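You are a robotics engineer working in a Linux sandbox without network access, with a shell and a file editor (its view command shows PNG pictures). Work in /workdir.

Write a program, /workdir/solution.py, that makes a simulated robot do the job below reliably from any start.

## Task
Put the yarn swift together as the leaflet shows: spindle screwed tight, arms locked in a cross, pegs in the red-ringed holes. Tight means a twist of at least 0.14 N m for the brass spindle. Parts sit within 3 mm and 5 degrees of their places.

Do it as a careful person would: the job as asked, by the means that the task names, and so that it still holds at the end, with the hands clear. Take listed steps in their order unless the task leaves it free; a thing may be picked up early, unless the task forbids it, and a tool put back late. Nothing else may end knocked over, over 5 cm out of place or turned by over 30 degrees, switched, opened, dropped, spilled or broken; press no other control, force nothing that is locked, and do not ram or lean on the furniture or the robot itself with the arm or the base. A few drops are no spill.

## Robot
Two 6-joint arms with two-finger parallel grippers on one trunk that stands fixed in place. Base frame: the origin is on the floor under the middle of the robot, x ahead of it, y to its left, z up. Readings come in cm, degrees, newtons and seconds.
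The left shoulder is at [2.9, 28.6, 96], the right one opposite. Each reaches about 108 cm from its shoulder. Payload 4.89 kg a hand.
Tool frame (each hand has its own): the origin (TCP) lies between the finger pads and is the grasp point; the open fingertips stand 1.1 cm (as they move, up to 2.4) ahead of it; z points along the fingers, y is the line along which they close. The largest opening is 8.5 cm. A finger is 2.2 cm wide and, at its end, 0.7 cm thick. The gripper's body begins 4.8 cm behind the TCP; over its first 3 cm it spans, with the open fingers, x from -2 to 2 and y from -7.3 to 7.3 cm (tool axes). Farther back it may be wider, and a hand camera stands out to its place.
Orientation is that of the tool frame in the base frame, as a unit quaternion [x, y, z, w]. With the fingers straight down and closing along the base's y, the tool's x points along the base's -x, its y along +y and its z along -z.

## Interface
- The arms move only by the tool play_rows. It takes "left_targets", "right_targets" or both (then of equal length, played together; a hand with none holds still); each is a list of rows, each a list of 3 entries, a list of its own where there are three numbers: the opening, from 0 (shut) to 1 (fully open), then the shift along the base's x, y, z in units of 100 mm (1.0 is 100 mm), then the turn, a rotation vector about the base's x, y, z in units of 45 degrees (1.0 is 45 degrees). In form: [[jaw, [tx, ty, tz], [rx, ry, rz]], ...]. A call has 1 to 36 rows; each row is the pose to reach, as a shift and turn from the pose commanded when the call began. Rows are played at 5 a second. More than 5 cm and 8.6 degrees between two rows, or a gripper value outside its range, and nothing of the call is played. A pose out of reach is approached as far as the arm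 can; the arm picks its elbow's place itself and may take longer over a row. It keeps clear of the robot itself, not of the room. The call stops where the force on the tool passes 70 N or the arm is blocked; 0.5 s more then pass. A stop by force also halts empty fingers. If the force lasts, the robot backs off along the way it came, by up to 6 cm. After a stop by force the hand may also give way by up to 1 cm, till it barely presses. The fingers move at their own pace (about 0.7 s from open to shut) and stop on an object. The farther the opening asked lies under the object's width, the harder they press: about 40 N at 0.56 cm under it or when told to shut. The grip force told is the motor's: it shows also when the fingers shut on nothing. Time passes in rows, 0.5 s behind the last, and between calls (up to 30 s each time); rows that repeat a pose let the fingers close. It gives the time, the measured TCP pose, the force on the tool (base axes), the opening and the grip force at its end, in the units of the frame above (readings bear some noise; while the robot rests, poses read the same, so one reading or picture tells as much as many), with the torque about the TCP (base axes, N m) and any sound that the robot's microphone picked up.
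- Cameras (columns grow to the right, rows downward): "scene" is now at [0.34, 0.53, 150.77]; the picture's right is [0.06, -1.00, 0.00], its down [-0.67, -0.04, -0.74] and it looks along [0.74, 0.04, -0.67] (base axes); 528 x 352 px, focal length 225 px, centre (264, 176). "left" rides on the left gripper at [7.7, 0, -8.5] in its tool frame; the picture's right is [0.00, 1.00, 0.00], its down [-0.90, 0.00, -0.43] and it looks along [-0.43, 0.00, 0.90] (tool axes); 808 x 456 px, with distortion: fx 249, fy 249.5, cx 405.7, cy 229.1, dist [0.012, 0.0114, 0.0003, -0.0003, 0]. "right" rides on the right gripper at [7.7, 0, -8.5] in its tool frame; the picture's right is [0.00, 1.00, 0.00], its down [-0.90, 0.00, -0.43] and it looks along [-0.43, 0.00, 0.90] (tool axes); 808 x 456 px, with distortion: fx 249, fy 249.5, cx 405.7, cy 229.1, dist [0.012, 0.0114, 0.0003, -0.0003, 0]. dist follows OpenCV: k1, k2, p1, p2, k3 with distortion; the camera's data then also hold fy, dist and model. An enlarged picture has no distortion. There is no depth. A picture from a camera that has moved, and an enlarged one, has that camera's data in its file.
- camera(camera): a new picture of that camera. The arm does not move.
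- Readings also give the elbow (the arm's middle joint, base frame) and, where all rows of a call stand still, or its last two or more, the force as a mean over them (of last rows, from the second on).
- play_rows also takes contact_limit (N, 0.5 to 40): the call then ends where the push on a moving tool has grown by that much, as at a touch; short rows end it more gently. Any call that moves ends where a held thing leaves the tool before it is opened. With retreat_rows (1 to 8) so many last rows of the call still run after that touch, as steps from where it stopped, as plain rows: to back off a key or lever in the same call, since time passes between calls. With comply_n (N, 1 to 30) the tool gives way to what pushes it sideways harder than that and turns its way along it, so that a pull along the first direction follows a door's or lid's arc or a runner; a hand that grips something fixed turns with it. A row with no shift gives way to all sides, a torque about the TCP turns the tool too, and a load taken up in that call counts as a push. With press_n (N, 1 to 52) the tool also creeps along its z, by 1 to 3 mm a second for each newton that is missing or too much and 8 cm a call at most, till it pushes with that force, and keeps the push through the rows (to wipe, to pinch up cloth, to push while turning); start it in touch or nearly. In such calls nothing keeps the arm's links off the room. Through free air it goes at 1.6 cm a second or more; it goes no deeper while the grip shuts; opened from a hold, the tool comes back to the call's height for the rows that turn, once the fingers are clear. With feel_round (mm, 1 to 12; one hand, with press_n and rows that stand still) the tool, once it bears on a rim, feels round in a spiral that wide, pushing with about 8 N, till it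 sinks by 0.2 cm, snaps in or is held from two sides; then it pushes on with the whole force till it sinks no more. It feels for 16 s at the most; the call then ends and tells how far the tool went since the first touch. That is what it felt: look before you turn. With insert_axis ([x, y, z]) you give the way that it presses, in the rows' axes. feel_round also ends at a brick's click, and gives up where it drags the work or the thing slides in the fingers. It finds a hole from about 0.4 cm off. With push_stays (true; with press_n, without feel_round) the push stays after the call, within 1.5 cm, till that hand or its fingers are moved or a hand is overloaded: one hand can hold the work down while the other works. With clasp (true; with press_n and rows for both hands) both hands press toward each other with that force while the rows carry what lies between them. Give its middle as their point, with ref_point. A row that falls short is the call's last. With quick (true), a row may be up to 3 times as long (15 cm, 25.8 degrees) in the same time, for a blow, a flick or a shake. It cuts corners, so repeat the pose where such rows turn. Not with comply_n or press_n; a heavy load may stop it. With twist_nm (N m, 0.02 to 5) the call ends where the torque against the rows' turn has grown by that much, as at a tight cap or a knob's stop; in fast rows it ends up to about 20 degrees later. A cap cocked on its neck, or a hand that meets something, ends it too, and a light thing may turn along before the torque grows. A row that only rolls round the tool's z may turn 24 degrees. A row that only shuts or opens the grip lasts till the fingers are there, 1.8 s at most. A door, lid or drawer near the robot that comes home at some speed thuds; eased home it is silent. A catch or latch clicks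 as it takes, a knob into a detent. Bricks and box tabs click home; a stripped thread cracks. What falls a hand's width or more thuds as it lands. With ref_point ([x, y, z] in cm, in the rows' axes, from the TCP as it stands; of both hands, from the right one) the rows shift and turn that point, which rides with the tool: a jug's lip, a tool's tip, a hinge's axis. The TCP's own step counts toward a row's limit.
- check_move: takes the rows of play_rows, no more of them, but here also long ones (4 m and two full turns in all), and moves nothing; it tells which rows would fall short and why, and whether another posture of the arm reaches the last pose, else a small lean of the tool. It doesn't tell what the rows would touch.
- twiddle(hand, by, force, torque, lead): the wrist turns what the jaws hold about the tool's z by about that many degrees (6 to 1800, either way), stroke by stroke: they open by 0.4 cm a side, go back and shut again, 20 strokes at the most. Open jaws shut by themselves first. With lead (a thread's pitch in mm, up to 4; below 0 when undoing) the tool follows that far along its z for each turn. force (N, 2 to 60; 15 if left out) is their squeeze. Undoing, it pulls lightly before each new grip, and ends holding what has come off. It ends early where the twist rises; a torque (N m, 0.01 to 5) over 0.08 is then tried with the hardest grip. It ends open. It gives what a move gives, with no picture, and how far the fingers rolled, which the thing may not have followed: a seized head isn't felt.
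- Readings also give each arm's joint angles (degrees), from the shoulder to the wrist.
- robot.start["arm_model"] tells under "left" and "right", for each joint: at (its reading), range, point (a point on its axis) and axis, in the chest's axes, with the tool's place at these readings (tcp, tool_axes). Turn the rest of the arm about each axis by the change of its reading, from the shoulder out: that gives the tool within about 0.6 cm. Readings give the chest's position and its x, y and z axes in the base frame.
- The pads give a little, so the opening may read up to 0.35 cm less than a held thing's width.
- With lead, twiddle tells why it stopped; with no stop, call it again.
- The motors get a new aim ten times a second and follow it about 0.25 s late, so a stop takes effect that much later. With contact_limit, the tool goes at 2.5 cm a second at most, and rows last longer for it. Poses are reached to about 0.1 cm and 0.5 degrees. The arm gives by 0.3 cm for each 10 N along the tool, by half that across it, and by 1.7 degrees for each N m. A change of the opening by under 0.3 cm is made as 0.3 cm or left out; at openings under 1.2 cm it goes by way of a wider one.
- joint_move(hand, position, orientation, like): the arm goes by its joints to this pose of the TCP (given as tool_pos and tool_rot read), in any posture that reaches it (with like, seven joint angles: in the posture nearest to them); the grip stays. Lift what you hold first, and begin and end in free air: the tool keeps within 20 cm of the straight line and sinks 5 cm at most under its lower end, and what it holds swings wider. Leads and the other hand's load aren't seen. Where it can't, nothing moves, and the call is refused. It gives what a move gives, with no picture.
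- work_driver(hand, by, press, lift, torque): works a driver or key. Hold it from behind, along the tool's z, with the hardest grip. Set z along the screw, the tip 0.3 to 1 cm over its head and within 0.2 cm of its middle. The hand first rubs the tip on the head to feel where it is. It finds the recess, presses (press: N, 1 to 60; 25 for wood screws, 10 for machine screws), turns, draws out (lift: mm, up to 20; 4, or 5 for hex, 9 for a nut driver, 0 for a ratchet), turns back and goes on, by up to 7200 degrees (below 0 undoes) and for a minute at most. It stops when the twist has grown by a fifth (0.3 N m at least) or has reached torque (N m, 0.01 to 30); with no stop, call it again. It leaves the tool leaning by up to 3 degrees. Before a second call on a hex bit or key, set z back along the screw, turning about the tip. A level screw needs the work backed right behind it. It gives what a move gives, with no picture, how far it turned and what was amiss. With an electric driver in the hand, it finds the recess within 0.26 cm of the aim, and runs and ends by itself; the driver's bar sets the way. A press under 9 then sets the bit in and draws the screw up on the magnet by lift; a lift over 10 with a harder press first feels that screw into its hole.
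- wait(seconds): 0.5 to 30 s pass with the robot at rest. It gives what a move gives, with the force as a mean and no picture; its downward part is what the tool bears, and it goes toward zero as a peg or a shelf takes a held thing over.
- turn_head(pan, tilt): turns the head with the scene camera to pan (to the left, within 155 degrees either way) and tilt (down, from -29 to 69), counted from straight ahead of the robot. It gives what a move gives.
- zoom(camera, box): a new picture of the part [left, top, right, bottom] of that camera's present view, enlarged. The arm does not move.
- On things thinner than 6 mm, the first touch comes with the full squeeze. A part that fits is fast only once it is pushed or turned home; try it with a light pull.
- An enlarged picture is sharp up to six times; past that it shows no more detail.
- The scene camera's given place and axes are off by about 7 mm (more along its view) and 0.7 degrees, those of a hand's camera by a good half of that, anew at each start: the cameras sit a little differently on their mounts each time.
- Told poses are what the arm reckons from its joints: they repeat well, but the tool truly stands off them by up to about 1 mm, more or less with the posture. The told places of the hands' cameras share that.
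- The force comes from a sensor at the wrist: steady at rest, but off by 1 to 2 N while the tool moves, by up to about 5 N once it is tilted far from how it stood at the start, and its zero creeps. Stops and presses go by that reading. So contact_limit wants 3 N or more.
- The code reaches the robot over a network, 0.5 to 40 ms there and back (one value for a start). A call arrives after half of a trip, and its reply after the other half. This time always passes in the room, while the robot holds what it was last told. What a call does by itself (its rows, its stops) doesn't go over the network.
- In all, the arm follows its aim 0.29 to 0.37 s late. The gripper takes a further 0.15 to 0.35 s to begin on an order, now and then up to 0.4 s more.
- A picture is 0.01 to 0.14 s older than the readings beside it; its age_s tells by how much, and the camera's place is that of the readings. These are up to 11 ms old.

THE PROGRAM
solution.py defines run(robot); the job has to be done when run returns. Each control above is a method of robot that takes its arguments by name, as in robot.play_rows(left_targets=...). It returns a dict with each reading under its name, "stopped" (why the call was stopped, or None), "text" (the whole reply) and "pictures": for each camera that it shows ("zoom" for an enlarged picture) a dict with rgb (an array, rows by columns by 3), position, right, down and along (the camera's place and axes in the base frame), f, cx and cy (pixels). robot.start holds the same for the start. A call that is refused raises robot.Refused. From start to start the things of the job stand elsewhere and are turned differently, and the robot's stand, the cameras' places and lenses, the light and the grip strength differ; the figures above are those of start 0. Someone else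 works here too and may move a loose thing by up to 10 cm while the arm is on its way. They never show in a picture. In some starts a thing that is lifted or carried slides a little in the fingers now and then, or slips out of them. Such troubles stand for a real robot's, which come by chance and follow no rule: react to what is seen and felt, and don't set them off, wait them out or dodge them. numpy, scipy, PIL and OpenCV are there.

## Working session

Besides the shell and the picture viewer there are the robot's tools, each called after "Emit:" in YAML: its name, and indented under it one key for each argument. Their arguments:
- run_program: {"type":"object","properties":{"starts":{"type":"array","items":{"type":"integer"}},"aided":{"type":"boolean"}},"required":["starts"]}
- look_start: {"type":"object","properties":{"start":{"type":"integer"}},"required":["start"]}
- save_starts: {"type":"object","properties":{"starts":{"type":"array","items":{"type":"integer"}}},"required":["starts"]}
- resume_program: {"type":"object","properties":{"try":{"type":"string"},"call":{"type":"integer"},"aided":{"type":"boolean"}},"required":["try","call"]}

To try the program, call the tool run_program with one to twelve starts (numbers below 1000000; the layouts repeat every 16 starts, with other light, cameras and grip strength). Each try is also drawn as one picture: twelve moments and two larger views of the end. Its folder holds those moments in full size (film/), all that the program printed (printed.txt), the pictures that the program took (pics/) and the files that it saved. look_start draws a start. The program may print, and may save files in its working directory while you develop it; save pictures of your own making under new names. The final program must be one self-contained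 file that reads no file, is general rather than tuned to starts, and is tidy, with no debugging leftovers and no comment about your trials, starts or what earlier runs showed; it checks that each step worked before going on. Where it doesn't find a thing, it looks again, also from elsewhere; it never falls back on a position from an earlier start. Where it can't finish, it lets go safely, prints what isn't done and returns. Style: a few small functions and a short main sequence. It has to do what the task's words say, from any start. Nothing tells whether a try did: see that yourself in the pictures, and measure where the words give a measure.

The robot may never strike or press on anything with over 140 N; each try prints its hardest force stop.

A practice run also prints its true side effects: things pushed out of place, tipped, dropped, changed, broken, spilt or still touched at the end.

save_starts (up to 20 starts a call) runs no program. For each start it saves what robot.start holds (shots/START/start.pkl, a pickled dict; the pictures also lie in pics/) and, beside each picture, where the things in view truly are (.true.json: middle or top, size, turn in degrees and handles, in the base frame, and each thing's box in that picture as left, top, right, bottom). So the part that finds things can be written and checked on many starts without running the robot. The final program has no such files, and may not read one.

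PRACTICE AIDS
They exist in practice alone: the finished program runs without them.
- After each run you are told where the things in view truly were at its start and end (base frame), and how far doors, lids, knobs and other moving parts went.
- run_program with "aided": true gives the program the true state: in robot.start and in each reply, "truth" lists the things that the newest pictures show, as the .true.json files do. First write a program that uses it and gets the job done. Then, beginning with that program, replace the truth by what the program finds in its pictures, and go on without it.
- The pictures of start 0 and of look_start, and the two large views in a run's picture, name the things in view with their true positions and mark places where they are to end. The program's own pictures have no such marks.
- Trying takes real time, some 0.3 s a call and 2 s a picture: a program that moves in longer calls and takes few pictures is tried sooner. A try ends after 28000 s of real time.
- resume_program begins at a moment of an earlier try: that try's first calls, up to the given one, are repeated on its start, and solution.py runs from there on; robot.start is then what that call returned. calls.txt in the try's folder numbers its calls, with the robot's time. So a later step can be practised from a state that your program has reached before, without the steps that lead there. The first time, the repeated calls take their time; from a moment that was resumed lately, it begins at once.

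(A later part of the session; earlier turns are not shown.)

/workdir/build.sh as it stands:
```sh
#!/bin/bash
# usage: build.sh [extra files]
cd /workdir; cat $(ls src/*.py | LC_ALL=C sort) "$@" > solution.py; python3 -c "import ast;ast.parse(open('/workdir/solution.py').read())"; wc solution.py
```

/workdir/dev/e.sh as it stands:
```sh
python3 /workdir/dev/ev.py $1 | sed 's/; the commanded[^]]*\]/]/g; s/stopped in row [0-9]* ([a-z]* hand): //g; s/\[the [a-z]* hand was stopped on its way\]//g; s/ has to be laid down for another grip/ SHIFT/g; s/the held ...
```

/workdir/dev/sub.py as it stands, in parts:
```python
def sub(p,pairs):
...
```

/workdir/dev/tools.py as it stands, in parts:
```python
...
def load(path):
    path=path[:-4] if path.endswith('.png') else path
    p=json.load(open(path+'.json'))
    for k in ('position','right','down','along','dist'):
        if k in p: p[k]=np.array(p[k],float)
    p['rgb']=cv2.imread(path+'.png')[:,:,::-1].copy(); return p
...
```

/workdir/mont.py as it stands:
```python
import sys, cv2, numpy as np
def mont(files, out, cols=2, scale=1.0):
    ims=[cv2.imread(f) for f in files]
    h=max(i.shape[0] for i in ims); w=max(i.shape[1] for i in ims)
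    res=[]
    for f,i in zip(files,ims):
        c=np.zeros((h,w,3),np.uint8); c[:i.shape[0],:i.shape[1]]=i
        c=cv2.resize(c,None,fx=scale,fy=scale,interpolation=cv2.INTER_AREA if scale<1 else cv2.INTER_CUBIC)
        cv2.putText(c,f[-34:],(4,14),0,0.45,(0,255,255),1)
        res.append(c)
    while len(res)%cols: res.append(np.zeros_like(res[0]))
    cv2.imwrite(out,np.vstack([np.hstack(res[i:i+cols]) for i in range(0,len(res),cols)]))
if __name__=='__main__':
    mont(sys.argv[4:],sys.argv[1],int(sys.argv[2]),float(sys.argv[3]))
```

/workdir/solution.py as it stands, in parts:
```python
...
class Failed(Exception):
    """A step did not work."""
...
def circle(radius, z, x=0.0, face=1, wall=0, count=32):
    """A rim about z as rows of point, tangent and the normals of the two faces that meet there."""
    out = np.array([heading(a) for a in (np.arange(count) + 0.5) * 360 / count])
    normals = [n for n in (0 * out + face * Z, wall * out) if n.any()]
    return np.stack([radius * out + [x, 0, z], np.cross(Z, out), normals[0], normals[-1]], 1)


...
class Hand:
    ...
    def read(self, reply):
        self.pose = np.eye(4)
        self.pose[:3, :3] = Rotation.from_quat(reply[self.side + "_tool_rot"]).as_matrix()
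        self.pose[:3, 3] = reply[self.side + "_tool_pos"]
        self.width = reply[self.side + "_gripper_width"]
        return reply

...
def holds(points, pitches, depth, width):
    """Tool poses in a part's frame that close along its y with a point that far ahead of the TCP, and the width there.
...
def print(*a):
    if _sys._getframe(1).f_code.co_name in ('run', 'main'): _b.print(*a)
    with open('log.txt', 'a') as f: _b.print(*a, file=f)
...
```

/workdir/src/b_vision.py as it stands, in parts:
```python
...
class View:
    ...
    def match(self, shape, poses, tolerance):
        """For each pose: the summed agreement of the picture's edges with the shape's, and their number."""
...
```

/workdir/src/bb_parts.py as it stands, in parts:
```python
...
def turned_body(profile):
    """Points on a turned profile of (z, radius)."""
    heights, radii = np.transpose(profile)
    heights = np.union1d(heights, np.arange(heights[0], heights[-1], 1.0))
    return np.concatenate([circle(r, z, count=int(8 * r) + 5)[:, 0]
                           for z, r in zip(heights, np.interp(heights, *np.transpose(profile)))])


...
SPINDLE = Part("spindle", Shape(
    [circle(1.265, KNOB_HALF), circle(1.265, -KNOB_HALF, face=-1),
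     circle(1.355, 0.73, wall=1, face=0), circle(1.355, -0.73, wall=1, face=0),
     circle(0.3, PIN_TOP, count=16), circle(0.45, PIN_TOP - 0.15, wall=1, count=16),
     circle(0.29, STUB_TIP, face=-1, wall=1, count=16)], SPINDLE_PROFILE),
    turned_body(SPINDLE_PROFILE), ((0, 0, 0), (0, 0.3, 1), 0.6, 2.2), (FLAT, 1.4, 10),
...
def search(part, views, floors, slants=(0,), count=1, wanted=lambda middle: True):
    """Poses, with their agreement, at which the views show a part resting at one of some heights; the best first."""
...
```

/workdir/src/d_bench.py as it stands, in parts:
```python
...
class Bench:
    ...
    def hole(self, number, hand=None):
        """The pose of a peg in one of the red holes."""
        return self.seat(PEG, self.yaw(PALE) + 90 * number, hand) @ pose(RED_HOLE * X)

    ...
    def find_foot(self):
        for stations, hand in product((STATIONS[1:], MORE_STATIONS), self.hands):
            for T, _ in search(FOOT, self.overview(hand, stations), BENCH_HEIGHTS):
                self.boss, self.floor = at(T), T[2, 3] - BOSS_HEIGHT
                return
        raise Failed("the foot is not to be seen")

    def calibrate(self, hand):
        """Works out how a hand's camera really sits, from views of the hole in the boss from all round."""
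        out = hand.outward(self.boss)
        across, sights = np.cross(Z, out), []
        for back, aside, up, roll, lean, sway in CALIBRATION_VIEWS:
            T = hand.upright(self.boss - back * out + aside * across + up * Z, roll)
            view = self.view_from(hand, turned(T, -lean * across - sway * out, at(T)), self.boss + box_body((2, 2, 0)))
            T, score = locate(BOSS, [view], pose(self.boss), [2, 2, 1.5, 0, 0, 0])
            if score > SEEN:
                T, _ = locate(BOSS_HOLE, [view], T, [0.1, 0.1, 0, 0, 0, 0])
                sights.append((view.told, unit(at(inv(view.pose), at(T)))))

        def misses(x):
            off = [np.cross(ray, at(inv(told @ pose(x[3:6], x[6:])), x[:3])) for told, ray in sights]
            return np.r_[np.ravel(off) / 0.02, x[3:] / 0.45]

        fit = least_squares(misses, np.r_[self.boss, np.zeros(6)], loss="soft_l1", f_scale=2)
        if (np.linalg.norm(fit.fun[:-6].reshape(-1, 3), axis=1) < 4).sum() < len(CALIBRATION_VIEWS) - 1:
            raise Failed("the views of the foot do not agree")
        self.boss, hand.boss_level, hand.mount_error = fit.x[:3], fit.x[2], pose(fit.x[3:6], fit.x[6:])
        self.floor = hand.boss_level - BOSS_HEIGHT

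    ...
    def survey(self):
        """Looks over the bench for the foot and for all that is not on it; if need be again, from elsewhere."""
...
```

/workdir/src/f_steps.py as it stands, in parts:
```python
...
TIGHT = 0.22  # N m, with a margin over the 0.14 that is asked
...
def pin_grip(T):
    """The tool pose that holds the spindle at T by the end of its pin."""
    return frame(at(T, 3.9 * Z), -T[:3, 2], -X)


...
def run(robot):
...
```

```bash
cd /workdir && ./build.sh && awk 'length>120{print FNR": "length}' solution.py; python3 - <<'E'
import ast,re,collections
s=open('/workdir/solution.py').read(); t=ast.parse(s)
names=set()
for n in ast.walk(t):
    if isinstance(n,(ast.FunctionDef,ast.ClassDef)): names.add(n.name)
    if isinstance(n,ast.Name) and isinstance(n.ctx,ast.Store): names.add(n.id)
    if isinstance(n,ast.alias): names.add(n.asname or n.name)
    if isinstance(n,ast.arg): names.add(n.arg)
    if isinstance(n,ast.Attribute) and isinstance(n.ctx,ast.Store): names.add(n.attr)
print('once:',[n for n in names if len(re.findall(r'\b'+n+r'\b',s))<2])
L=[(n.end_lineno-n.lineno+1,n.name) for n in ast.walk(t) if isinstance(n,ast.FunctionDef)]
print(len(L),sorted(L)[-8:])
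for n in ast.walk(t):
    if isinstance(n,ast.FunctionDef):
        st={x.id for x in ast.walk(n) if isinstance(x,ast.Name) and isinstance(x.ctx,ast.Store)}|{a.arg for a in n.args.args}
        ld={x.id for x in ast.walk(n) if isinstance(x,ast.Name) and isinstance(x.ctx,ast.Load)}
        if st-ld-{'_','self'}: print(n.name,st-ld)
print(re.findall(r'\n{4,}',s), [m.start() for m in re.finditer(r'[^\n]\n\n?(def|class|@dataclass) ',s)])
E
grep -n "print\|open(" solution.py; sed -n '/the steps of the leaflet/,$p' solution.py
```

```text
 1222  7799 59876 solution.py
once: ['run', 'radii']
120 [(18, 'measure'), (18, 'set_down'), (21, 'calibrate'), (22, 'move'), (22, 'tighten_spindle'), (25, 'plan'), (27, 'pick'), (37, 'locate')]
turned_body {'radii'}
[] [1191, 2831, 14468, 17571, 20523, 41147, 41582]
1217:            print("Trouble:", trouble)
1222:        print("Not done:", words)
# ---------------------------------------------------------------- the steps of the leaflet

PITCH_MM = 1.0
TIGHT = 0.22  # N m, with a margin over the 0.14 that is asked
TRIES = 7  # for each step


def aim_at_boss(bench, hand, goal):
    hand.held = hand.hold()
    hole = hand.spot(BOSS, at(bench.seat(FOOT, 0, hand)), (0.7, 0.7, 0.05))
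    if hole is None:
        raise Failed("the foot is not where it was")
    return pose((hole - at(goal)) * [1, 1, 0]) @ goal


def aim_at_pin(bench, hand, goal):
    """Centres on the part that was fitted last; the dark arm is also turned across it."""
    hand.held = hand.hold()
    below = list(bench.fitted)[-1]
    guess = bench.seat(below, bench.yaw(below), hand)
    spread = [0.8, 0.8, 0.05, 0, 0, 15 * (below is PALE)]
    T, score = locate(below.shape, [hand.look(at(guess, below.body))], guess, spread)
    if score < SEEN:
        raise Failed(f"the {below.name} is not where it was")
    bench.fitted[below], bench.boss[:2] = T, at(T)[:2]
    yaw = bearing(goal[:3, 0])
    return bench.seat(hand.part, yaw + (below is PALE) * wrapped(bench.yaw(below) + 90 - yaw, 180), hand)


def aim_at_ring(bench, hand, goal):
    """The hand's own camera looks along the peg, so the other one tells its slant and depth."""
    ring = hand.spot(RED_RING, at(goal), (2.5, 2.5, 0.2))
    if ring is None:
        raise Failed("the red ring is not where it was")
    bench.turn_cross(wrapped(bearing(ring - bench.boss) - bench.yaw(PALE), 90))
    side = bench.other(hand).look_across(np.vstack([ring, at(hand.pose @ hand.held, PEG.body)]))
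    T, score = locate(RED_RING, [side], pose(ring), [1.2, 1.2, 0, 0, 0, 0], pose(ring - at(side.pose)) @ side.pose)
    if score > 1.5 * SEEN:
        side.pose = pose(ring - at(T)) @ side.pose
    hand.held = hand.hold([side])
    return pose(ring - at(goal)) @ goal


def prepare(bench):
    if bench.boss is None:
        bench.find_foot()
    for hand in bench.hands:
        if hand.boss_level is None:
            bench.calibrate(hand)
    bench.survey()


def pin_grip(T):
    """The tool pose that holds the spindle at T by the end of its pin."""
    return frame(at(T, 3.9 * Z), -T[:3, 2], -X)


def meetings(bench, taker):
    """Poses by the foot in which the spindle can change hands; best low, and far from the edge of the bench."""
    slant, things, goals = taker.sign * Y, bench.obstacles(), []
    for (back, aside), up in product(((5, 12), (11, 6), (12, 0)), (1.5, 3, 5, 8, 12)):
        T = frame(bench.boss - back * X - aside * slant + up * Z, Z + slant, Z - slant)
        goals.append((up / 3 + back / 5 + strain(bench, taker, pin_grip(T), 3, things, 1.0), T))
    return goals


def hand_over(bench, giver, taker, meeting):
    """Passes the spindle on, from a grip on its knob to one on its pin."""
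    grip = pin_grip(meeting)
    bench.move(giver, meeting @ inv(giver.held))
    giver.held = giver.hold()
    giver.go(meeting @ inv(giver.held), 0.05)
    taker.open_to(3)
    bench.move(taker, grip @ pose(-7 * Z), alone=False)
    try:
        if taker.touch(grip, 6) > 0.3:
            raise Failed("the hands met at the hand-over")
        taker.grip(SPINDLE, inv(taker.pose) @ meeting, PIN_WIDTH)
        giver.open_to(KNOB_WIDTH + 2)
    finally:
        empty = giver if taker.part else taker
        empty.go(empty.pose @ pose(-8 * Z))


def catch_thread(hand):
    """Gives the spindle its first turn without letting go. Tells whether it then withstands a light pull."""
    lever = at(hand.pose) - at(hand.pose @ hand.held)
    turns = np.outer(np.linspace(-8, -288, 36), Z)
    hand.play(pose(turn=turns)[:, :3, :3] @ lever - lever, turns, press_n=6, twist_nm=0.15)
    return hand.glide(raised(hand.pose, 1), 0.15, contact_limit=4) and hand.width > EMPTY


def screwing_hand(bench):
    """Of the hands that reach the boss, the one that is farther from the spindle."""
    able = [hand for hand in bench.hands if hand.posture(hand.upright(bench.boss + 9 * Z))[0] > 0.4]
    return max(able or [bench.nearest(bench.boss)], key=lambda hand: gap(hand.base, bench.whereabouts(SPINDLE)))


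def start_spindle(bench):
    taker = screwing_hand(bench)
    giver, meeting = pick(bench, SPINDLE.name, meetings(bench, taker), [bench.other(taker)])
    hand_over(bench, giver, taker, meeting)
    tip_on_boss = np.array([*bench.boss[:2], taker.boss_level - STUB_TIP])
    for _ in range(3):
        goal = frame(tip_on_boss, Z, (taker.upright(tip_on_boss, 145) @ taker.held)[:3, 0])
        set_down(bench, taker, goal, 3.0, aim_at_boss)
        if catch_thread(taker):
            bench.fitted[SPINDLE] = bench.seat(SPINDLE)
            return let_go(taker)
    raise Failed("the thread does not catch")


def tighten_spindle(bench):
    hand = bench.nearest(bench.boss)
    T = bench.inspect(SPINDLE, raised(bench.seat(SPINDLE), 0.4), [0.5, 0.5, 0.8, 2, 2, 0], hand)
    if T is None:
        del bench.fitted[SPINDLE]
        raise Failed("the spindle does not stand in the foot")
    bench.boss[:2] = at(T)[:2]
    grip = hand.upright(at(T) + 1.9 * Z)
    hand.open_to(KNOB_WIDTH + RELEASE)
    bench.move(hand, raised(grip, 5.5))
    if hand.touch(grip) > 0.3:
        raise Failed("something is in the way of the fingers at the knob")
    for _ in range(5):
        room = hand.pose[2, 3] - FINGERTIP - hand.boss_level - 0.15
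        turn = float(np.clip(3600 * room / PITCH_MM, 180, 1800))
        stop = hand.read(bench.robot.twiddle(hand=hand.side, by=turn, force=20, torque=TIGHT, lead=PITCH_MM))["stopped"]
        if stop or turn < 1800:
            break
    let_go(hand)
    if "torque asked" not in (stop or "") or not bench.sits(SPINDLE, bench.seat(SPINDLE, 0, hand), 0.33, hand):
        raise Failed("the spindle is not tight on the boss")
    bench.tight = True


def places(bench, part, yaw):
    """The poses that the part may have once fitted, with the pale arm at this yaw; for a peg, in the first hole."""
    if part is DARK:
        return [bench.seat(DARK, yaw + turn) for turn in (90, -90)]
    seat = bench.seat(part, yaw) @ pose(RED_HOLE * X * (part is not RING))
    return [seat @ pose(turn=spin * Z) for spin in range(0, 360, 15)]


def cross_goals(bench):
    """Poses for the pale arm, priced by how near they come to loose parts and how hard they make the later steps."""
    others = np.concatenate([np.zeros((1, 3))] + [at(T, kind.body) for kind, T in bench.loose if kind in (DARK, PEG)])

    def later(part, yaw):
        return effort(bench, part, places(bench, part, yaw), [bench.nearest(bench.whereabouts(part))])

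    goals = []
    for yaw in range(0, 180, 10):
        room = cdist(at(bench.seat(PALE, yaw), PALE.body)[:, :2], others[:, :2]).min()
        cost = 3 * max(2.5 - room, 0) + later(DARK, yaw) + max(later(PEG, yaw + turn) for turn in range(0, 360, 90))
        goals += [(cost, bench.seat(PALE, yaw + end)) for end in (0, 180)]
    return goals


def slip_on(bench, part):
    """Puts the ring or an arm over the pin."""
    yaw = bench.yaw(PALE) if part is DARK else 0
    goals = cross_goals(bench) if part is PALE else [(0, T) for T in places(bench, part, yaw)]
    hand, goal = pick(bench, part.name, goals, bench.hands)
    rise = SPINDLE.seat + PIN_TOP + 1 - part.seat - part.body[:, 2].min()
    bench.fitted[part] = set_down(bench, hand, bench.seat(part, bearing(goal[:3, 0]), hand), rise, aim_at_pin)
    let_go(hand)
    if not bench.sits(part, bench.fitted.pop(part), 0.4, hand):
        raise Failed(f"the {part.name} does not sit in its place")


def set_peg(bench):
    """Puts a peg into the empty red hole that is farthest off."""
    shoulder = bench.nearest(bench.whereabouts(PEG)).base
    number = max(set(range(4)) - bench.pegged, key=lambda n: gap(at(bench.hole(n)), shoulder))
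    goals = [(0, T) for T in places(bench, PEG, bench.yaw(PALE) + 90 * number)]
    hand, goal = pick(bench, PEG.name, goals, bench.hands)
    seat = set_down(bench, hand, raised(goal, hand.boss_level - bench.boss[2]), 4.2, aim_at_ring)
    bench.pegged.add(number)
    let_go(hand)
    if not bench.sits(PEG, seat, 1.1, hand):
        bench.pegged.remove(number)
        raise Failed("the peg does not stand in its hole")


def tidy_up(bench):
    """Takes both hands away, the empty one first, and puts back what the other still holds."""
    for hand in sorted(bench.hands, key=lambda hand: hand.part is not None):
        if hand.part and hand.width > EMPTY:
            put_back(bench, hand)
        hand.open_to(hand.width + RELEASE)
        bench.park(hand)


def steps_left(bench):
    """What is still to do, in the leaflet's order, as (words, function, further arguments)."""
    steps = [(SPINDLE in bench.fitted, "set the spindle into the foot", start_spindle, []),
             (bench.tight, "screw the spindle tight", tighten_spindle, [])]
    steps += [(part in bench.fitted, f"put on the {part.name}", slip_on, [part]) for part in (RING, PALE, DARK)]
    steps += [(len(bench.pegged) > n, f"set peg {n + 1} of 4", set_peg, []) for n in range(4)]
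    return [step for done, *step in steps if not done]


def run(robot):
    bench, tries = Bench(robot), Counter()
    while steps_left(bench) and max(tries.values(), default=0) < TRIES:
        try:
            prepare(bench)
            for _, step, arguments in steps_left(bench):
                step(bench, *arguments)
        except (Failed, robot.Refused) as trouble:
            print("Trouble:", trouble)
        tries[len(steps_left(bench))] += 1
        with suppress(Failed, robot.Refused):
            tidy_up(bench)
    for words, _, _ in steps_left(bench):
        print("Not done:", words)
```

```bash
cd /workdir && python3 - <<'E'
import sys; sys.path.insert(0,'/workdir/dev')
from sub import sub
sub('bb_parts.py',[
('''    heights, radii = np.transpose(profile)
    heights = np.union1d(heights, np.arange(heights[0], heights[-1], 1.0))
    return np.concatenate([circle(r, z, count=int(8 * r) + 5)[:, 0]
                           for z, r in zip(heights, np.interp(heights, *np.transpose(profile)))])
''','''    steps, radii = np.transpose(profile)
    heights = np.union1d(steps, np.arange(steps[0], steps[-1], 1.0))
    return np.concatenate([circle(r, z, count=int(8 * r) + 5)[:, 0]
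                           for z, r in zip(heights, np.interp(heights, steps, radii))])
''')])
sub('d_bench.py',[
('''            raise Failed("the views of the foot do not agree")
''','''            self.boss = None
            raise Failed("the views of the foot do not agree")
''')])
sub('f_steps.py',[
(('def prepare(bench):','def pin_grip('),''),
('def tidy_up(bench):','''def prepare(bench):
    """Finds the foot and calibrates both cameras on it, once; then looks where everything lies."""
    if bench.boss is None:
        bench.find_foot()
    for hand in bench.hands:
        if hand.boss_level is None:
            bench.calibrate(hand)
    bench.survey()


def tidy_up(bench):'''),
('''def start_spindle(bench):
''','''def start_spindle(bench):
    """Stands the spindle on the boss and turns it until its thread holds."""
'''),
('''def tighten_spindle(bench):
''','''def tighten_spindle(bench):
    """Turns the knob until the twist has risen to TIGHT, and looks whether it lies on the boss."""
'''),
('''def aim_at_boss(bench, hand, goal):
''','''def aim_at_boss(bench, hand, goal):
    """Centres on the threaded hole."""
'''),
])
E
./build.sh && python3 -c "
import solution; print(solution.SPINDLE.body.shape)"; rm -rf __pycache__; sed -n 1,30p solution.py
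```

```text
 1227  7854 60205 solution.py
(142, 3)
"""Assembles the yarn swift: spindle, bearing ring, pale arm, dark arm, four pegs.

Parts are found, on the bench and in the fingers, by fitting their edges to pictures of the hand cameras.
Each step checks its result; after any trouble the bench is surveyed anew and the work goes on from there.
Lengths are in cm and angles in degrees; a pose is a 4 x 4 matrix in the base frame.
"""
from collections import Counter
from contextlib import suppress
from dataclasses import dataclass
from functools import partial
from itertools import product

import cv2
import numpy as np
from scipy.optimize import least_squares
from scipy.spatial import cKDTree
from scipy.spatial.distance import cdist
from scipy.spatial.transform import Rotation

X, Y, Z = np.eye(3)
BENCH_HEIGHTS = np.arange(69, 82, 1.5)  # at which the foot is looked for
FULL_OPENING, EMPTY = 8.5, 0.5  # shut fingers that are nearer than that hold nothing
FINGERTIP = 2.35  # ahead of the TCP when the fingers are nearly shut
SEEN = 0.3  # the agreement of edges from which a part counts as seen


class Failed(Exception):
    """A step did not work."""
```

Emit:
run_program:
  starts: [96,97,98,99,100,101,102,103,104,105,106,107]

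```text
start 96: the program ran to its end; ended at 937 s after 358 calls; force stops 0; side effects: none; picture: runs/029_start96/film.png
truly, at the start (base frame, cm): bearing ring middle [77.5, -28.5, 76.3], turned -90.0 degrees; pale swift arm middle [96.9, 12.9, 76.0], turned -85.0 degrees; dark swift arm middle [94.5, -27.2, 76.0], turned 77.0 degrees; yarn peg middle [76.5, 38.0, 80.3], turned -90.0 degrees; yarn peg middle [76.5, 33.2, 80.3], turned -90.0 degrees; yarn peg middle [76.5, 28.4, 80.3], turned -90.0 degrees; yarn peg middle [76.5, 23.6, 80.3], turned -90.0 degrees; brass spindle middle [83.4, -23.3, 76.5], turned -53.0 degrees; swift foot middle [81.5, 3.0, 76.6], turned -90.0 degrees; yarn swift project board middle [81.5, 3.0, 75.4], turned -90.0 degrees
truly, at the end (base frame, cm): bearing ring middle [81.5, 3.1, 80.1], turned -75.0 degrees; pale swift arm middle [81.5, 3.0, 81.4], turned 100.0 degrees; dark swift arm middle [81.5, 3.1, 81.4], turned 10.0 degrees; yarn peg middle [83.6, -9.3, 85.8], turned -84.0 degrees; yarn peg middle [79.4, 15.3, 85.8], turned -167.0 degrees; yarn peg middle [69.2, 0.9, 85.8], turned -129.0 degrees; yarn peg middle [93.8, 5.2, 85.8], turned 175.0 degrees; brass spindle middle [81.5, 3.0, 80.4], turned 48.0 degrees

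start 97: the program ran to its end; ended at 1035 s after 397 calls; force stops 0; side effects: none; picture: runs/029_start97/film.png
truly, at the start (base frame, cm): bearing ring middle [77.5, -38.5, 76.3], turned -90.0 degrees; pale swift arm middle [92.7, 15.5, 76.0], turned -88.0 degrees; dark swift arm middle [89.9, -34.4, 76.0], turned 90.0 degrees; yarn peg middle [76.5, 28.0, 80.3], turned -90.0 degrees; yarn peg middle [76.5, 23.2, 80.3], turned -90.0 degrees; yarn peg middle [76.5, 18.4, 80.3], turned -90.0 degrees; yarn peg middle [76.5, 13.6, 80.3], turned -90.0 degrees; brass spindle middle [73.6, -19.1, 76.5], turned 28.0 degrees; swift foot middle [81.5, -7.0, 76.6], turned -90.0 degrees
truly, at the end (base frame, cm): bearing ring middle [81.5, -7.0, 80.1], turned -61.0 degrees; pale swift arm middle [81.5, -7.0, 81.4], turned -90.0 degrees; dark swift arm middle [81.5, -7.0, 81.4], turned 180.0 degrees; yarn peg middle [81.4, -19.5, 85.8], turned -48.0 degrees; yarn peg middle [69.0, -7.0, 85.8], turned -109.0 degrees; yarn peg middle [81.5, 5.5, 85.8], turned -33.0 degrees; yarn peg middle [94.0, -7.1, 85.8], turned -138.0 degrees; brass spindle middle [81.5, -7.0, 80.4], turned -5.0 degrees
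Trouble: the spindle is no longer where it was

start 98: the program ran to its end; ended at 1046 s after 406 calls; force stops 0; side effects: none; picture: runs/029_start98/film.png
truly, at the start (base frame, cm): bearing ring middle [77.5, -23.5, 76.3], turned -90.0 degrees; pale swift arm middle [92.7, 30.5, 76.0], turned -88.0 degrees; dark swift arm middle [92.7, -14.5, 76.0], turned -92.0 degrees; yarn peg middle [76.5, 43.0, 80.3], turned -90.0 degrees; yarn peg middle [76.5, 38.2, 80.3], turned -90.0 degrees; yarn peg middle [76.5, 33.4, 80.3], turned -90.0 degrees; yarn peg middle [76.5, 28.6, 80.3], turned -90.0 degrees; brass spindle middle [78.6, -18.2, 76.7], turned -114.0 degrees; swift foot middle [81.5, 8.0, 76.6], turned -90.0 degrees; yarn swift project board middle [81.5, 8.0, 75.4], turned -90.0 degrees
truly, at the end (base frame, cm): pale swift arm middle [81.6, 8.0, 81.4], turned -159.0 degrees; dark swift arm middle [81.6, 8.0, 81.4], turned -69.0 degrees; yarn peg middle [69.9, 3.6, 85.8], turned -129.0 degrees; yarn peg middle [77.2, 19.7, 85.8], turned -161.0 degrees; yarn peg middle [93.3, 12.4, 85.8], turned -157.0 degrees; yarn peg middle [86.0, -3.7, 85.8], turned -176.0 degrees; brass spindle middle [81.5, 8.1, 80.4], turned 63.0 degrees
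Trouble: the spindle has to be laid down for another grip

start 99: the program ran to its end; ended at 1225 s after 457 calls; force stops 0; side effects: none; picture: runs/029_start99/film.png
truly, at the start (base frame, cm): bearing ring middle [77.5, -33.5, 76.3], turned -90.0 degrees; pale swift arm middle [97.4, 28.6, 76.0], turned -173.0 degrees; dark swift arm middle [91.1, -29.5, 76.0], turned 78.0 degrees; yarn peg middle [76.5, 33.0, 80.3], turned -90.0 degrees; yarn peg middle [76.5, 28.2, 80.3], turned -90.0 degrees; yarn peg middle [76.5, 23.4, 80.3], turned -90.0 degrees; yarn peg middle [76.5, 18.6, 80.3], turned -90.0 degrees; brass spindle middle [80.6, -16.7, 76.5], turned -37.0 degrees; swift foot middle [81.5, -2.0, 76.6], turned -90.0 degrees; yarn swift project board middle [81.5, -2.0, 75.4], turned -90.0 degrees
truly, at the end (base frame, cm): pale swift arm middle [81.5, -2.0, 81.4], turned -170.0 degrees; dark swift arm middle [81.5, -2.0, 81.4], turned 100.0 degrees; yarn peg middle [83.7, -14.3, 85.8], turned -52.0 degrees; yarn peg middle [79.3, 10.3, 85.8], turned -52.0 degrees; yarn peg middle [69.2, -4.1, 85.8], turned -113.0 degrees; yarn peg middle [93.9, 0.1, 85.8], turned -144.0 degrees; brass spindle middle [81.5, -2.0, 80.4], turned 44.0 degrees
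Trouble: the bearing ring is not where it was
Trouble: the bearing ring is not where it was

start 100: the program ran to its end; ended at 922 s after 357 calls; force stops 0; side effects: none; picture: runs/029_start100/film.png
truly, at the start (base frame, cm): bearing ring middle [77.5, -23.5, 76.3], turned -90.0 degrees; pale swift arm middle [90.5, 40.4, 76.0], turned 112.0 degrees; dark swift arm middle [92.7, -14.5, 76.0], turned -92.0 degrees; yarn peg middle [76.5, 43.0, 80.3], turned -90.0 degrees; yarn peg middle [76.5, 38.2, 80.3], turned -90.0 degrees; yarn peg middle [76.5, 33.4, 80.3], turned -90.0 degrees; yarn peg middle [76.5, 28.6, 80.3], turned -90.0 degrees; brass spindle middle [81.8, -15.4, 76.5], turned -124.0 degrees; swift foot middle [81.5, 8.0, 76.6], turned -90.0 degrees; yarn swift project board middle [81.5, 8.0, 75.4], turned -90.0 degrees
truly, at the end (base frame, cm): bearing ring middle [81.4, 8.0, 80.1], turned -59.0 degrees; pale swift arm middle [81.5, 7.9, 81.4], turned -160.0 degrees; dark swift arm middle [81.5, 7.9, 81.4], turned -70.0 degrees; yarn peg middle [69.7, 3.7, 85.8], turned -134.0 degrees; yarn peg middle [77.3, 19.7, 85.8], turned -161.0 degrees; yarn peg middle [85.8, -3.8, 85.8], turned -177.0 degrees; yarn peg middle [93.2, 12.2, 85.8], turned -163.0 degrees; brass spindle middle [81.5, 8.0, 80.4], turned 44.0 degrees

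start 101: the program ran to its end; ended at 980 s after 376 calls; force stops 0; side effects: none; picture: runs/029_start101/film.png
truly, at the start (base frame, cm): bearing ring middle [77.5, -28.5, 76.3], turned -90.0 degrees; pale swift arm middle [90.4, 30.9, 76.0], turned 101.0 degrees; dark swift arm middle [92.7, -19.5, 76.0], turned -92.0 degrees; yarn peg middle [76.5, 38.0, 80.3], turned -90.0 degrees; yarn peg middle [76.5, 33.2, 80.3], turned -90.0 degrees; yarn peg middle [76.5, 28.4, 80.3], turned -90.0 degrees; yarn peg middle [76.5, 23.6, 80.3], turned -90.0 degrees; brass spindle middle [85.3, -25.0, 76.5], turned 48.0 degrees; swift foot middle [81.5, 3.0, 76.6], turned -90.0 degrees; yarn swift project board middle [81.5, 3.0, 75.4], turned -90.0 degrees
truly, at the end (base frame, cm): bearing ring middle [81.5, 3.0, 80.1], turned -61.0 degrees; pale swift arm middle [81.5, 3.0, 81.4], turned -161.0 degrees; dark swift arm middle [81.5, 3.0, 81.4], turned -71.0 degrees; yarn peg middle [69.7, -1.2, 85.8], turned -135.0 degrees; yarn peg middle [93.3, 7.1, 85.8], turned -135.0 degrees; yarn peg middle [77.4, 14.8, 85.8], turned -103.0 degrees; yarn peg middle [85.6, -8.8, 85.8], turned -132.0 degrees; brass spindle middle [81.5, 3.0, 80.4], turned 49.0 degrees

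start 102: the program ran to its end; ended at 949 s after 377 calls; force stops 0; side effects: none; picture: runs/029_start102/film.png
truly, at the start (base frame, cm): bearing ring middle [77.5, -33.5, 76.3], turned -90.0 degrees; pale swift arm middle [86.2, 33.5, 76.0], turned 94.0 degrees; dark swift arm middle [92.7, -24.5, 76.0], turned -92.0 degrees; yarn peg middle [76.5, 33.0, 80.3], turned -90.0 degrees; yarn peg middle [76.5, 28.2, 80.3], turned -90.0 degrees; yarn peg middle [76.5, 23.4, 80.3], turned -90.0 degrees; yarn peg middle [76.5, 18.6, 80.3], turned -90.0 degrees; brass spindle middle [72.3, -28.2, 76.5], turned 52.0 degrees; swift foot middle [81.5, -2.0, 76.6], turned -90.0 degrees; yarn swift project board middle [81.5, -2.0, 75.4], turned -90.0 degrees
truly, at the end (base frame, cm): bearing ring middle [81.5, -2.0, 80.1], turned -90.0 degrees; pale swift arm middle [81.5, -2.0, 81.4], turned 40.0 degrees; dark swift arm middle [81.5, -2.0, 81.4], turned -50.0 degrees; yarn peg middle [91.0, 6.1, 85.8], turned -47.0 degrees; yarn peg middle [71.9, -10.0, 85.8], turned -53.0 degrees; yarn peg middle [73.5, 7.6, 85.8], turned -106.0 degrees; yarn peg middle [89.6, -11.6, 85.8], turned -143.0 degrees; brass spindle middle [81.5, -2.0, 80.4], turned 42.0 degrees

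start 103: the program ran to its end; ended at 901 s after 357 calls; force stops 0; side effects: none; picture: runs/029_start103/film.png
truly, at the start (base frame, cm): bearing ring middle [77.5, -23.5, 76.3], turned -90.0 degrees; pale swift arm middle [85.2, 40.2, 76.0], turned 82.0 degrees; dark swift arm middle [93.7, -19.3, 76.0], turned 95.0 degrees; yarn peg middle [76.5, 43.0, 80.3], turned -90.0 degrees; yarn peg middle [76.5, 38.2, 80.3], turned -90.0 degrees; yarn peg middle [76.5, 33.4, 80.3], turned -90.0 degrees; yarn peg middle [76.5, 28.6, 80.3], turned -90.0 degrees; brass spindle middle [75.4, -6.3, 76.5], turned 78.0 degrees; swift foot middle [81.5, 8.0, 76.6], turned -90.0 degrees; yarn swift project board middle [81.5, 8.0, 75.4], turned -90.0 degrees
truly, at the end (base frame, cm): bearing ring middle [81.5, 8.0, 80.1], turned -46.0 degrees; pale swift arm middle [81.4, 7.9, 81.4], turned 20.0 degrees; dark swift arm middle [81.4, 8.0, 81.4], turned 110.0 degrees; yarn peg middle [69.7, 3.7, 85.8], turned -132.0 degrees; yarn peg middle [77.2, 19.7, 85.8], turned -173.0 degrees; yarn peg middle [85.7, -3.8, 85.8], turned 171.0 degrees; yarn peg middle [93.2, 12.1, 85.8], turned -162.0 degrees; brass spindle middle [81.5, 8.0, 80.4], turned 47.0 degrees

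start 104: the program ran to its end; ended at 1092 s after 419 calls; force stops 0; side effects: none; picture: runs/029_start104/film.png
truly, at the start (base frame, cm): bearing ring middle [77.5, -33.5, 76.3], turned -90.0 degrees; pale swift arm middle [82.5, 34.4, 76.0], turned -86.0 degrees; dark swift arm middle [92.7, -24.5, 76.0], turned -92.0 degrees; yarn peg middle [76.5, 33.0, 80.3], turned -90.0 degrees; yarn peg middle [76.5, 28.2, 80.3], turned -90.0 degrees; yarn peg middle [76.5, 23.4, 80.3], turned -90.0 degrees; yarn peg middle [76.5, 18.6, 80.3], turned -90.0 degrees; brass spindle middle [86.4, -27.9, 76.5], turned 159.0 degrees
truly, at the end (base frame, cm): pale swift arm middle [81.5, -2.0, 81.4], turned -89.0 degrees; dark swift arm middle [81.5, -2.0, 81.4], turned 0.0 degrees; yarn peg middle [81.6, -14.6, 85.8], turned -58.0 degrees; yarn peg middle [81.4, 10.4, 85.8], turned -42.0 degrees; yarn peg middle [69.0, -2.1, 85.8], turned -106.0 degrees; yarn peg middle [94.0, -1.9, 85.8], turned -133.0 degrees
Trouble: the spindle has to be laid down for another grip

start 105: the program ran to its end; ended at 1149 s after 438 calls; force stops 0; side effects: none; picture: runs/029_start105/film.png
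truly, at the start (base frame, cm): bearing ring middle [82.5, -33.5, 76.3], turned -90.0 degrees; pale swift arm middle [94.7, 29.8, 76.0], turned -112.0 degrees; dark swift arm middle [97.7, -24.5, 76.0], turned -92.0 degrees; yarn peg middle [81.5, 33.0, 80.3], turned -90.0 degrees; yarn peg middle [81.5, 28.2, 80.3], turned -90.0 degrees; yarn peg middle [81.5, 23.4, 80.3], turned -90.0 degrees; yarn peg middle [81.5, 18.6, 80.3], turned -90.0 degrees; brass spindle middle [77.6, -24.7, 76.5], turned -47.0 degrees; swift foot middle [86.5, -2.0, 76.6], turned -90.0 degrees; yarn swift project board middle [86.5, -2.0, 75.4], turned -90.0 degrees
truly, at the end (base frame, cm): bearing ring middle [86.5, -2.0, 80.1], turned -73.0 degrees; pale swift arm middle [86.6, -2.0, 81.4], turned 20.0 degrees; dark swift arm middle [86.5, -2.0, 81.4], turned -70.0 degrees; yarn peg middle [90.8, -13.8, 85.8], turned -55.0 degrees; yarn peg middle [74.8, -6.3, 85.8], turned -57.0 degrees; yarn peg middle [82.3, 9.7, 85.8], turned -102.0 degrees; yarn peg middle [98.4, 2.2, 85.8], turned -148.0 degrees; brass spindle middle [86.5, -2.0, 80.4], turned -28.0 degrees
Trouble: the spindle slipped out
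Trouble: the spindle slipped out

start 106: the program ran to its end; ended at 919 s after 356 calls; force stops 0; side effects: none; picture: runs/029_start106/film.png
truly, at the start (base frame, cm): bearing ring middle [77.5, -23.5, 76.3], turned -90.0 degrees; pale swift arm middle [94.1, 37.5, 76.0], turned -99.0 degrees; dark swift arm middle [92.7, -14.5, 76.0], turned -92.0 degrees; yarn peg middle [76.5, 43.0, 80.3], turned -90.0 degrees; yarn peg middle [76.5, 38.2, 80.3], turned -90.0 degrees; yarn peg middle [76.5, 33.4, 80.3], turned -90.0 degrees; yarn peg middle [76.5, 28.6, 80.3], turned -90.0 degrees; brass spindle middle [86.2, -15.0, 76.5], turned 63.0 degrees; swift foot middle [81.5, 8.0, 76.6], turned -90.0 degrees; yarn swift project board middle [81.5, 8.0, 75.4], turned -90.0 degrees
truly, at the end (base frame, cm): bearing ring middle [81.5, 8.0, 80.1], turned -45.0 degrees; pale swift arm middle [81.5, 8.0, 81.4], turned -160.0 degrees; dark swift arm middle [81.5, 8.0, 81.4], turned -70.0 degrees; yarn peg middle [69.8, 3.7, 85.8], turned -133.0 degrees; yarn peg middle [77.1, 19.7, 85.8], turned -161.0 degrees; yarn peg middle [85.8, -3.7, 85.8], turned -176.0 degrees; yarn peg middle [93.2, 12.3, 85.8], turned -166.0 degrees; brass spindle middle [81.5, 8.0, 80.4], turned 44.0 degrees

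start 107: the program ran to its end; ended at 951 s after 356 calls; force stops 0; side effects: none; picture: runs/029_start107/film.png
truly, at the start (base frame, cm): bearing ring middle [82.5, -23.5, 76.3], turned -90.0 degrees; pale swift arm middle [94.6, 40.3, 76.0], turned -71.0 degrees; dark swift arm middle [97.7, -14.5, 76.0], turned -92.0 degrees; yarn peg middle [81.5, 43.0, 80.3], turned -90.0 degrees; yarn peg middle [81.5, 38.2, 80.3], turned -90.0 degrees; yarn peg middle [81.5, 33.4, 80.3], turned -90.0 degrees; yarn peg middle [81.5, 28.6, 80.3], turned -90.0 degrees; brass spindle middle [88.7, -3.3, 76.5], turned -3.0 degrees
truly, at the end (base frame, cm): bearing ring middle [86.5, 8.0, 80.1], turned 151.0 degrees; pale swift arm middle [86.5, 8.0, 81.4], turned -90.0 degrees; dark swift arm middle [86.5, 8.0, 81.4], turned -180.0 degrees; yarn peg middle [74.0, 8.0, 85.8], turned -123.0 degrees; yarn peg middle [86.5, 20.6, 85.8], turned -152.0 degrees; yarn peg middle [86.5, -4.5, 85.8], turned 177.0 degrees; yarn peg middle [99.0, 8.1, 85.8], turned -167.0 degrees; brass spindle middle [86.5, 8.0, 80.4], turned 45.0 degrees
```

```bash
cd /workdir && ls runs/029_start99/pics/*zoom.png | sed -n 38,95p | xargs -n1 basename | tr '\n' ' '; cat dev/tools.py | head -20; python3 - <<'E'
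import glob,json
for f in sorted(glob.glob('/workdir/runs/029_start99/pics/*zoom.json'))[37:90]:
    j=json.load(open(f)); print(f.split('/')[-1][:3],[round(v,1) for v in j['position']],round(j['f']),end=' | ')
E
```

```text
141_zoom.png 143_zoom.png 145_zoom.png 148_zoom.png 154_zoom.png 158_zoom.png 159_zoom.png 165_zoom.png 172_zoom.png 174_zoom.png 180_zoom.png 182_zoom.png 185_zoom.png 190_zoom.png 197_zoom.png 198_zoom.png 200_zoom.png 217_zoom.png 219_zoom.png 222_zoom.png 225_zoom.png 227_zoom.png 229_zoom.png 234_zoom.png 236_zoom.png 239_zoom.png 244_zoom.png 251_zoom.png 252_zoom.png 254_zoom.png 271_zoom.png 273_zoom.png 275_zoom.png 278_zoom.png 280_zoom.png 282_zoom.png 287_zoom.png 289_zoom.png 292_zoom.png 298_zoom.png 305_zoom.png 306_zoom.png 310_zoom.png 316_zoom.png 318_zoom.png 321_zoom.png 323_zoom.png 326_zoom.png 333_zoom.png 337_zoom.png 338_zoom.png 343_zoom.png 349_zoom.png 352_zoom.png 355_zoom.png 357_zoom.png 363_zoom.png 368_zoom.png import json, cv2, numpy as np
def load(path):
    path=path[:-4] if path.endswith('.png') else path
    p=json.load(open(path+'.json'))
    for k in ('position','right','down','along','dist'):
        if k in p: p[k]=np.array(p[k],float)
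    p['rgb']=cv2.imread(path+'.png')[:,:,::-1].copy(); return p
def bp(p,uv,z):
    uv=np.asarray(uv,float); d=p['along']+((uv[...,0]-p['cx'])/p['f'])[...,None]*p['right']+((uv[...,1]-p['cy'])/p.get('fy',p['f']))[...,None]*p['down']
    return p['position']+d*((z-p['position'][2])/d[...,2])[...,None]
141 [70.6, -9.6, 100.0] 1451 | 143 [64.9, -29.0, 93.5] 1495 | 145 [64.6, -36.0, 93.3] 1497 | 148 [69.7, -33.4, 91.9] 1419 | 154 [69.8, -33.5, 89.5] 1007 | 158 [73.8, -6.5, 95.6] 1003 | 159 [73.8, -6.5, 95.5] 1262 | 165 [73.8, -1.9, 90.7] 998 | 172 [68.3, -2.6, 96.9] 1495 | 174 [70.6, -9.5, 97.0] 1498 | 180 [84.6, 32.3, 93.4] 351 | 182 [84.6, 25.1, 93.4] 351 | 185 [92.1, 29.2, 89.5] 351 | 190 [92.2, 28.7, 87.0] 316 | 197 [75.6, 1.6, 94.2] 316 | 198 [75.6, 1.6, 94.2] 1222 | 200 [75.6, 1.6, 94.2] 316 | 217 [71.1, 42.1, 107.3] 350 | 219 [71.1, 24.1, 107.3] 350 | 222 [73.2, 6.1, 107.3] 350 | 225 [71.1, -41.9, 107.4] 350 | 227 [71.1, -23.8, 107.3] 350 | 229 [73.2, -5.9, 107.4] 350 | 234 [84.5, 32.4, 93.3] 352 | 236 [84.4, 25.1, 93.4] 351 | 239 [92.1, 29.1, 89.4] 351 | 244 [92.1, 28.8, 87.0] 316 | 251 [75.7, 1.7, 94.2] 316 | 252 [75.7, 1.7, 94.2] 1211 | 254 [75.7, 1.7, 94.2] 316 | 271 [71.0, 42.0, 107.3] 348 | 273 [71.1, 24.1, 107.3] 350 | 275 [73.1, 6.1, 107.2] 348 | 278 [71.2, -42.0, 107.4] 350 | 280 [71.1, -23.9, 107.4] 350 | 282 [73.2, -5.9, 107.4] 350 | 287 [84.2, 32.4, 93.4] 352 | 289 [84.3, 25.1, 93.3] 351 | 292 [91.9, 28.0, 89.3] 351 | 298 [92.0, 28.0, 86.8] 316 | 305 [75.7, 1.7, 93.7] 316 | 306 [75.7, 1.7, 93.7] 1186 | 310 [76.4, -2.9, 89.7] 316 | 316 [71.0, 6.1, 98.6] 367 | 318 [68.3, -0.7, 98.7] 388 | 321 [78.4, -25.6, 93.3] 419 | 323 [78.3, -33.0, 93.4] 433 | 326 [90.2, -32.8, 91.0] 350 | 333 [90.4, -32.8, 88.5] 351 | 337 [77.7, -6.2, 95.5] 351 | 338 [77.7, -6.2, 95.5]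 316 | 343 [82.1, -5.4, 91.4] 351 | 349 [68.3, -2.7, 98.7] 418 | 
```

```bash
cd /workdir && P=runs/029_start99/pics; python3 dev/mont.py /tmp/m99.png 3 0.6 $P/197_zoom.png $P/198_zoom.png $P/252_zoom.png $P/305_zoom.png $P/306_zoom.png $P/174_zoom.png; grep -h "aim_at_pin RING" runs/02[678]*/log.txt | awk '{print $6}' | sort | tr '\n' ' '; grep -H "aim_at_pin RING" runs/02[3-8]*/log.txt | awk '$7<0.5{print $1,$7}'
```

```text
0.31 0.41 0.43 0.45 0.45 0.46 0.47 0.47 0.48 0.49 0.49 0.49 0.49 0.50 0.50 0.50 0.50 0.50 0.50 0.50 0.51 0.51 0.51 0.52 0.52 0.52 0.52 0.52 0.53 0.53 0.53 0.53 0.53 0.53 0.55 runs/023_start19/log.txt: 0.37
runs/023_start20/log.txt: 0.49
runs/023_start21/log.txt: 0.46
runs/023_start22/log.txt: 0.41
runs/023_start29/log.txt: 0.49
runs/023_start30/log.txt: 0.43
runs/023_start30/log.txt: 0.41
runs/025_start33/log.txt: 0.49
runs/025_start36/log.txt: 0.48
runs/025_start39/log.txt: 0.47
runs/025_start42/log.txt: 0.48
runs/025_start44/log.txt: 0.49
runs/026_start43/log.txt: 0.43
runs/026_start43/log.txt: 0.46
runs/026_start49/log.txt: 0.49
runs/026_start51/log.txt: 0.31
runs/027_start65/log.txt: 0.49
runs/027_start66/log.txt: 0.45
runs/027_start67/log.txt: 0.41
runs/027_start68/log.txt: 0.48
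runs/027_start69/log.txt: 0.49
runs/028_start63/log.txt: 0.49
runs/028_start78/log.txt: 0.47
runs/028_start79/log.txt: 0.47
runs/028_start84/log.txt: 0.45
python3.13: can't open file '/workdir/dev/mont.py': [Errno 2] No such file or directory
```

View /tmp/m99.png

```text
The path /tmp/m99.png does not exist. Please provide a valid path.
```

```bash
cd /workdir && P=runs/029_start99/pics; python3 mont.py /tmp/m99.png 3 0.6 $P/197_zoom.png $P/198_zoom.png $P/252_zoom.png $P/305_zoom.png $P/306_zoom.png $P/174_zoom.png; ls -la /tmp/m99.png
```

```text
-rw-r--r-- 1 agent agent 955973 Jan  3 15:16 /tmp/m99.png
```

View /tmp/m99.png

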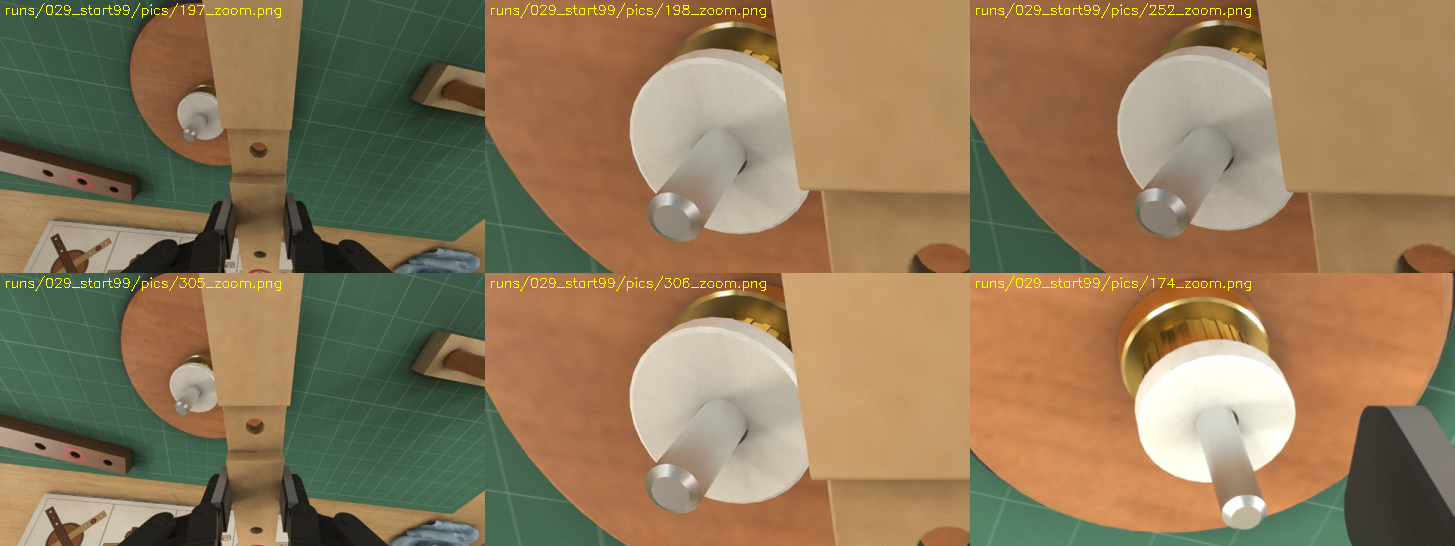

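```bash
cd /workdir && python3 - <<'E'
import glob,re,collections,numpy as np
D=collections.defaultdict(list)
for f in sorted(glob.glob('runs/02[5-8]*/log.txt')):
    L=open(f).read().split('\n'); run=f.split('/')[1]; i=0
    while i<len(L):
        m=re.match(r'  #(\d+) t\S+ (\S+) (\S+) score ([-\d.]+)',L[i])
        if m:
            who,name,s=m.group(2),m.group(3),float(m.group(4))
            if who=='hold':
                ss=[float(re.search(r'score ([-\d.]+)',L[i+k]).group(1)) for k in range(3)]
                s=max(ss[0]+0.1,ss[1],ss[2]); i+=2
            D[who,name].append((round(s,2),run[:3]+'_'+run[9:]+'#'+m.group(1)))
        i+=1
for k,v in sorted(D.items()):
    v.sort(); print(k,len(v),'med',v[len(v)//2][0],[f'{s} {r}' for s,r in v if s>0.2][:6], 'n<=.2:',sum(s<=0.2 for s,_ in v))
E
```

```text
Traceback (most recent call last):
  File "<stdin>", line 10, in <module>
AttributeError: 'NoneType' object has no attribute 'group'
```

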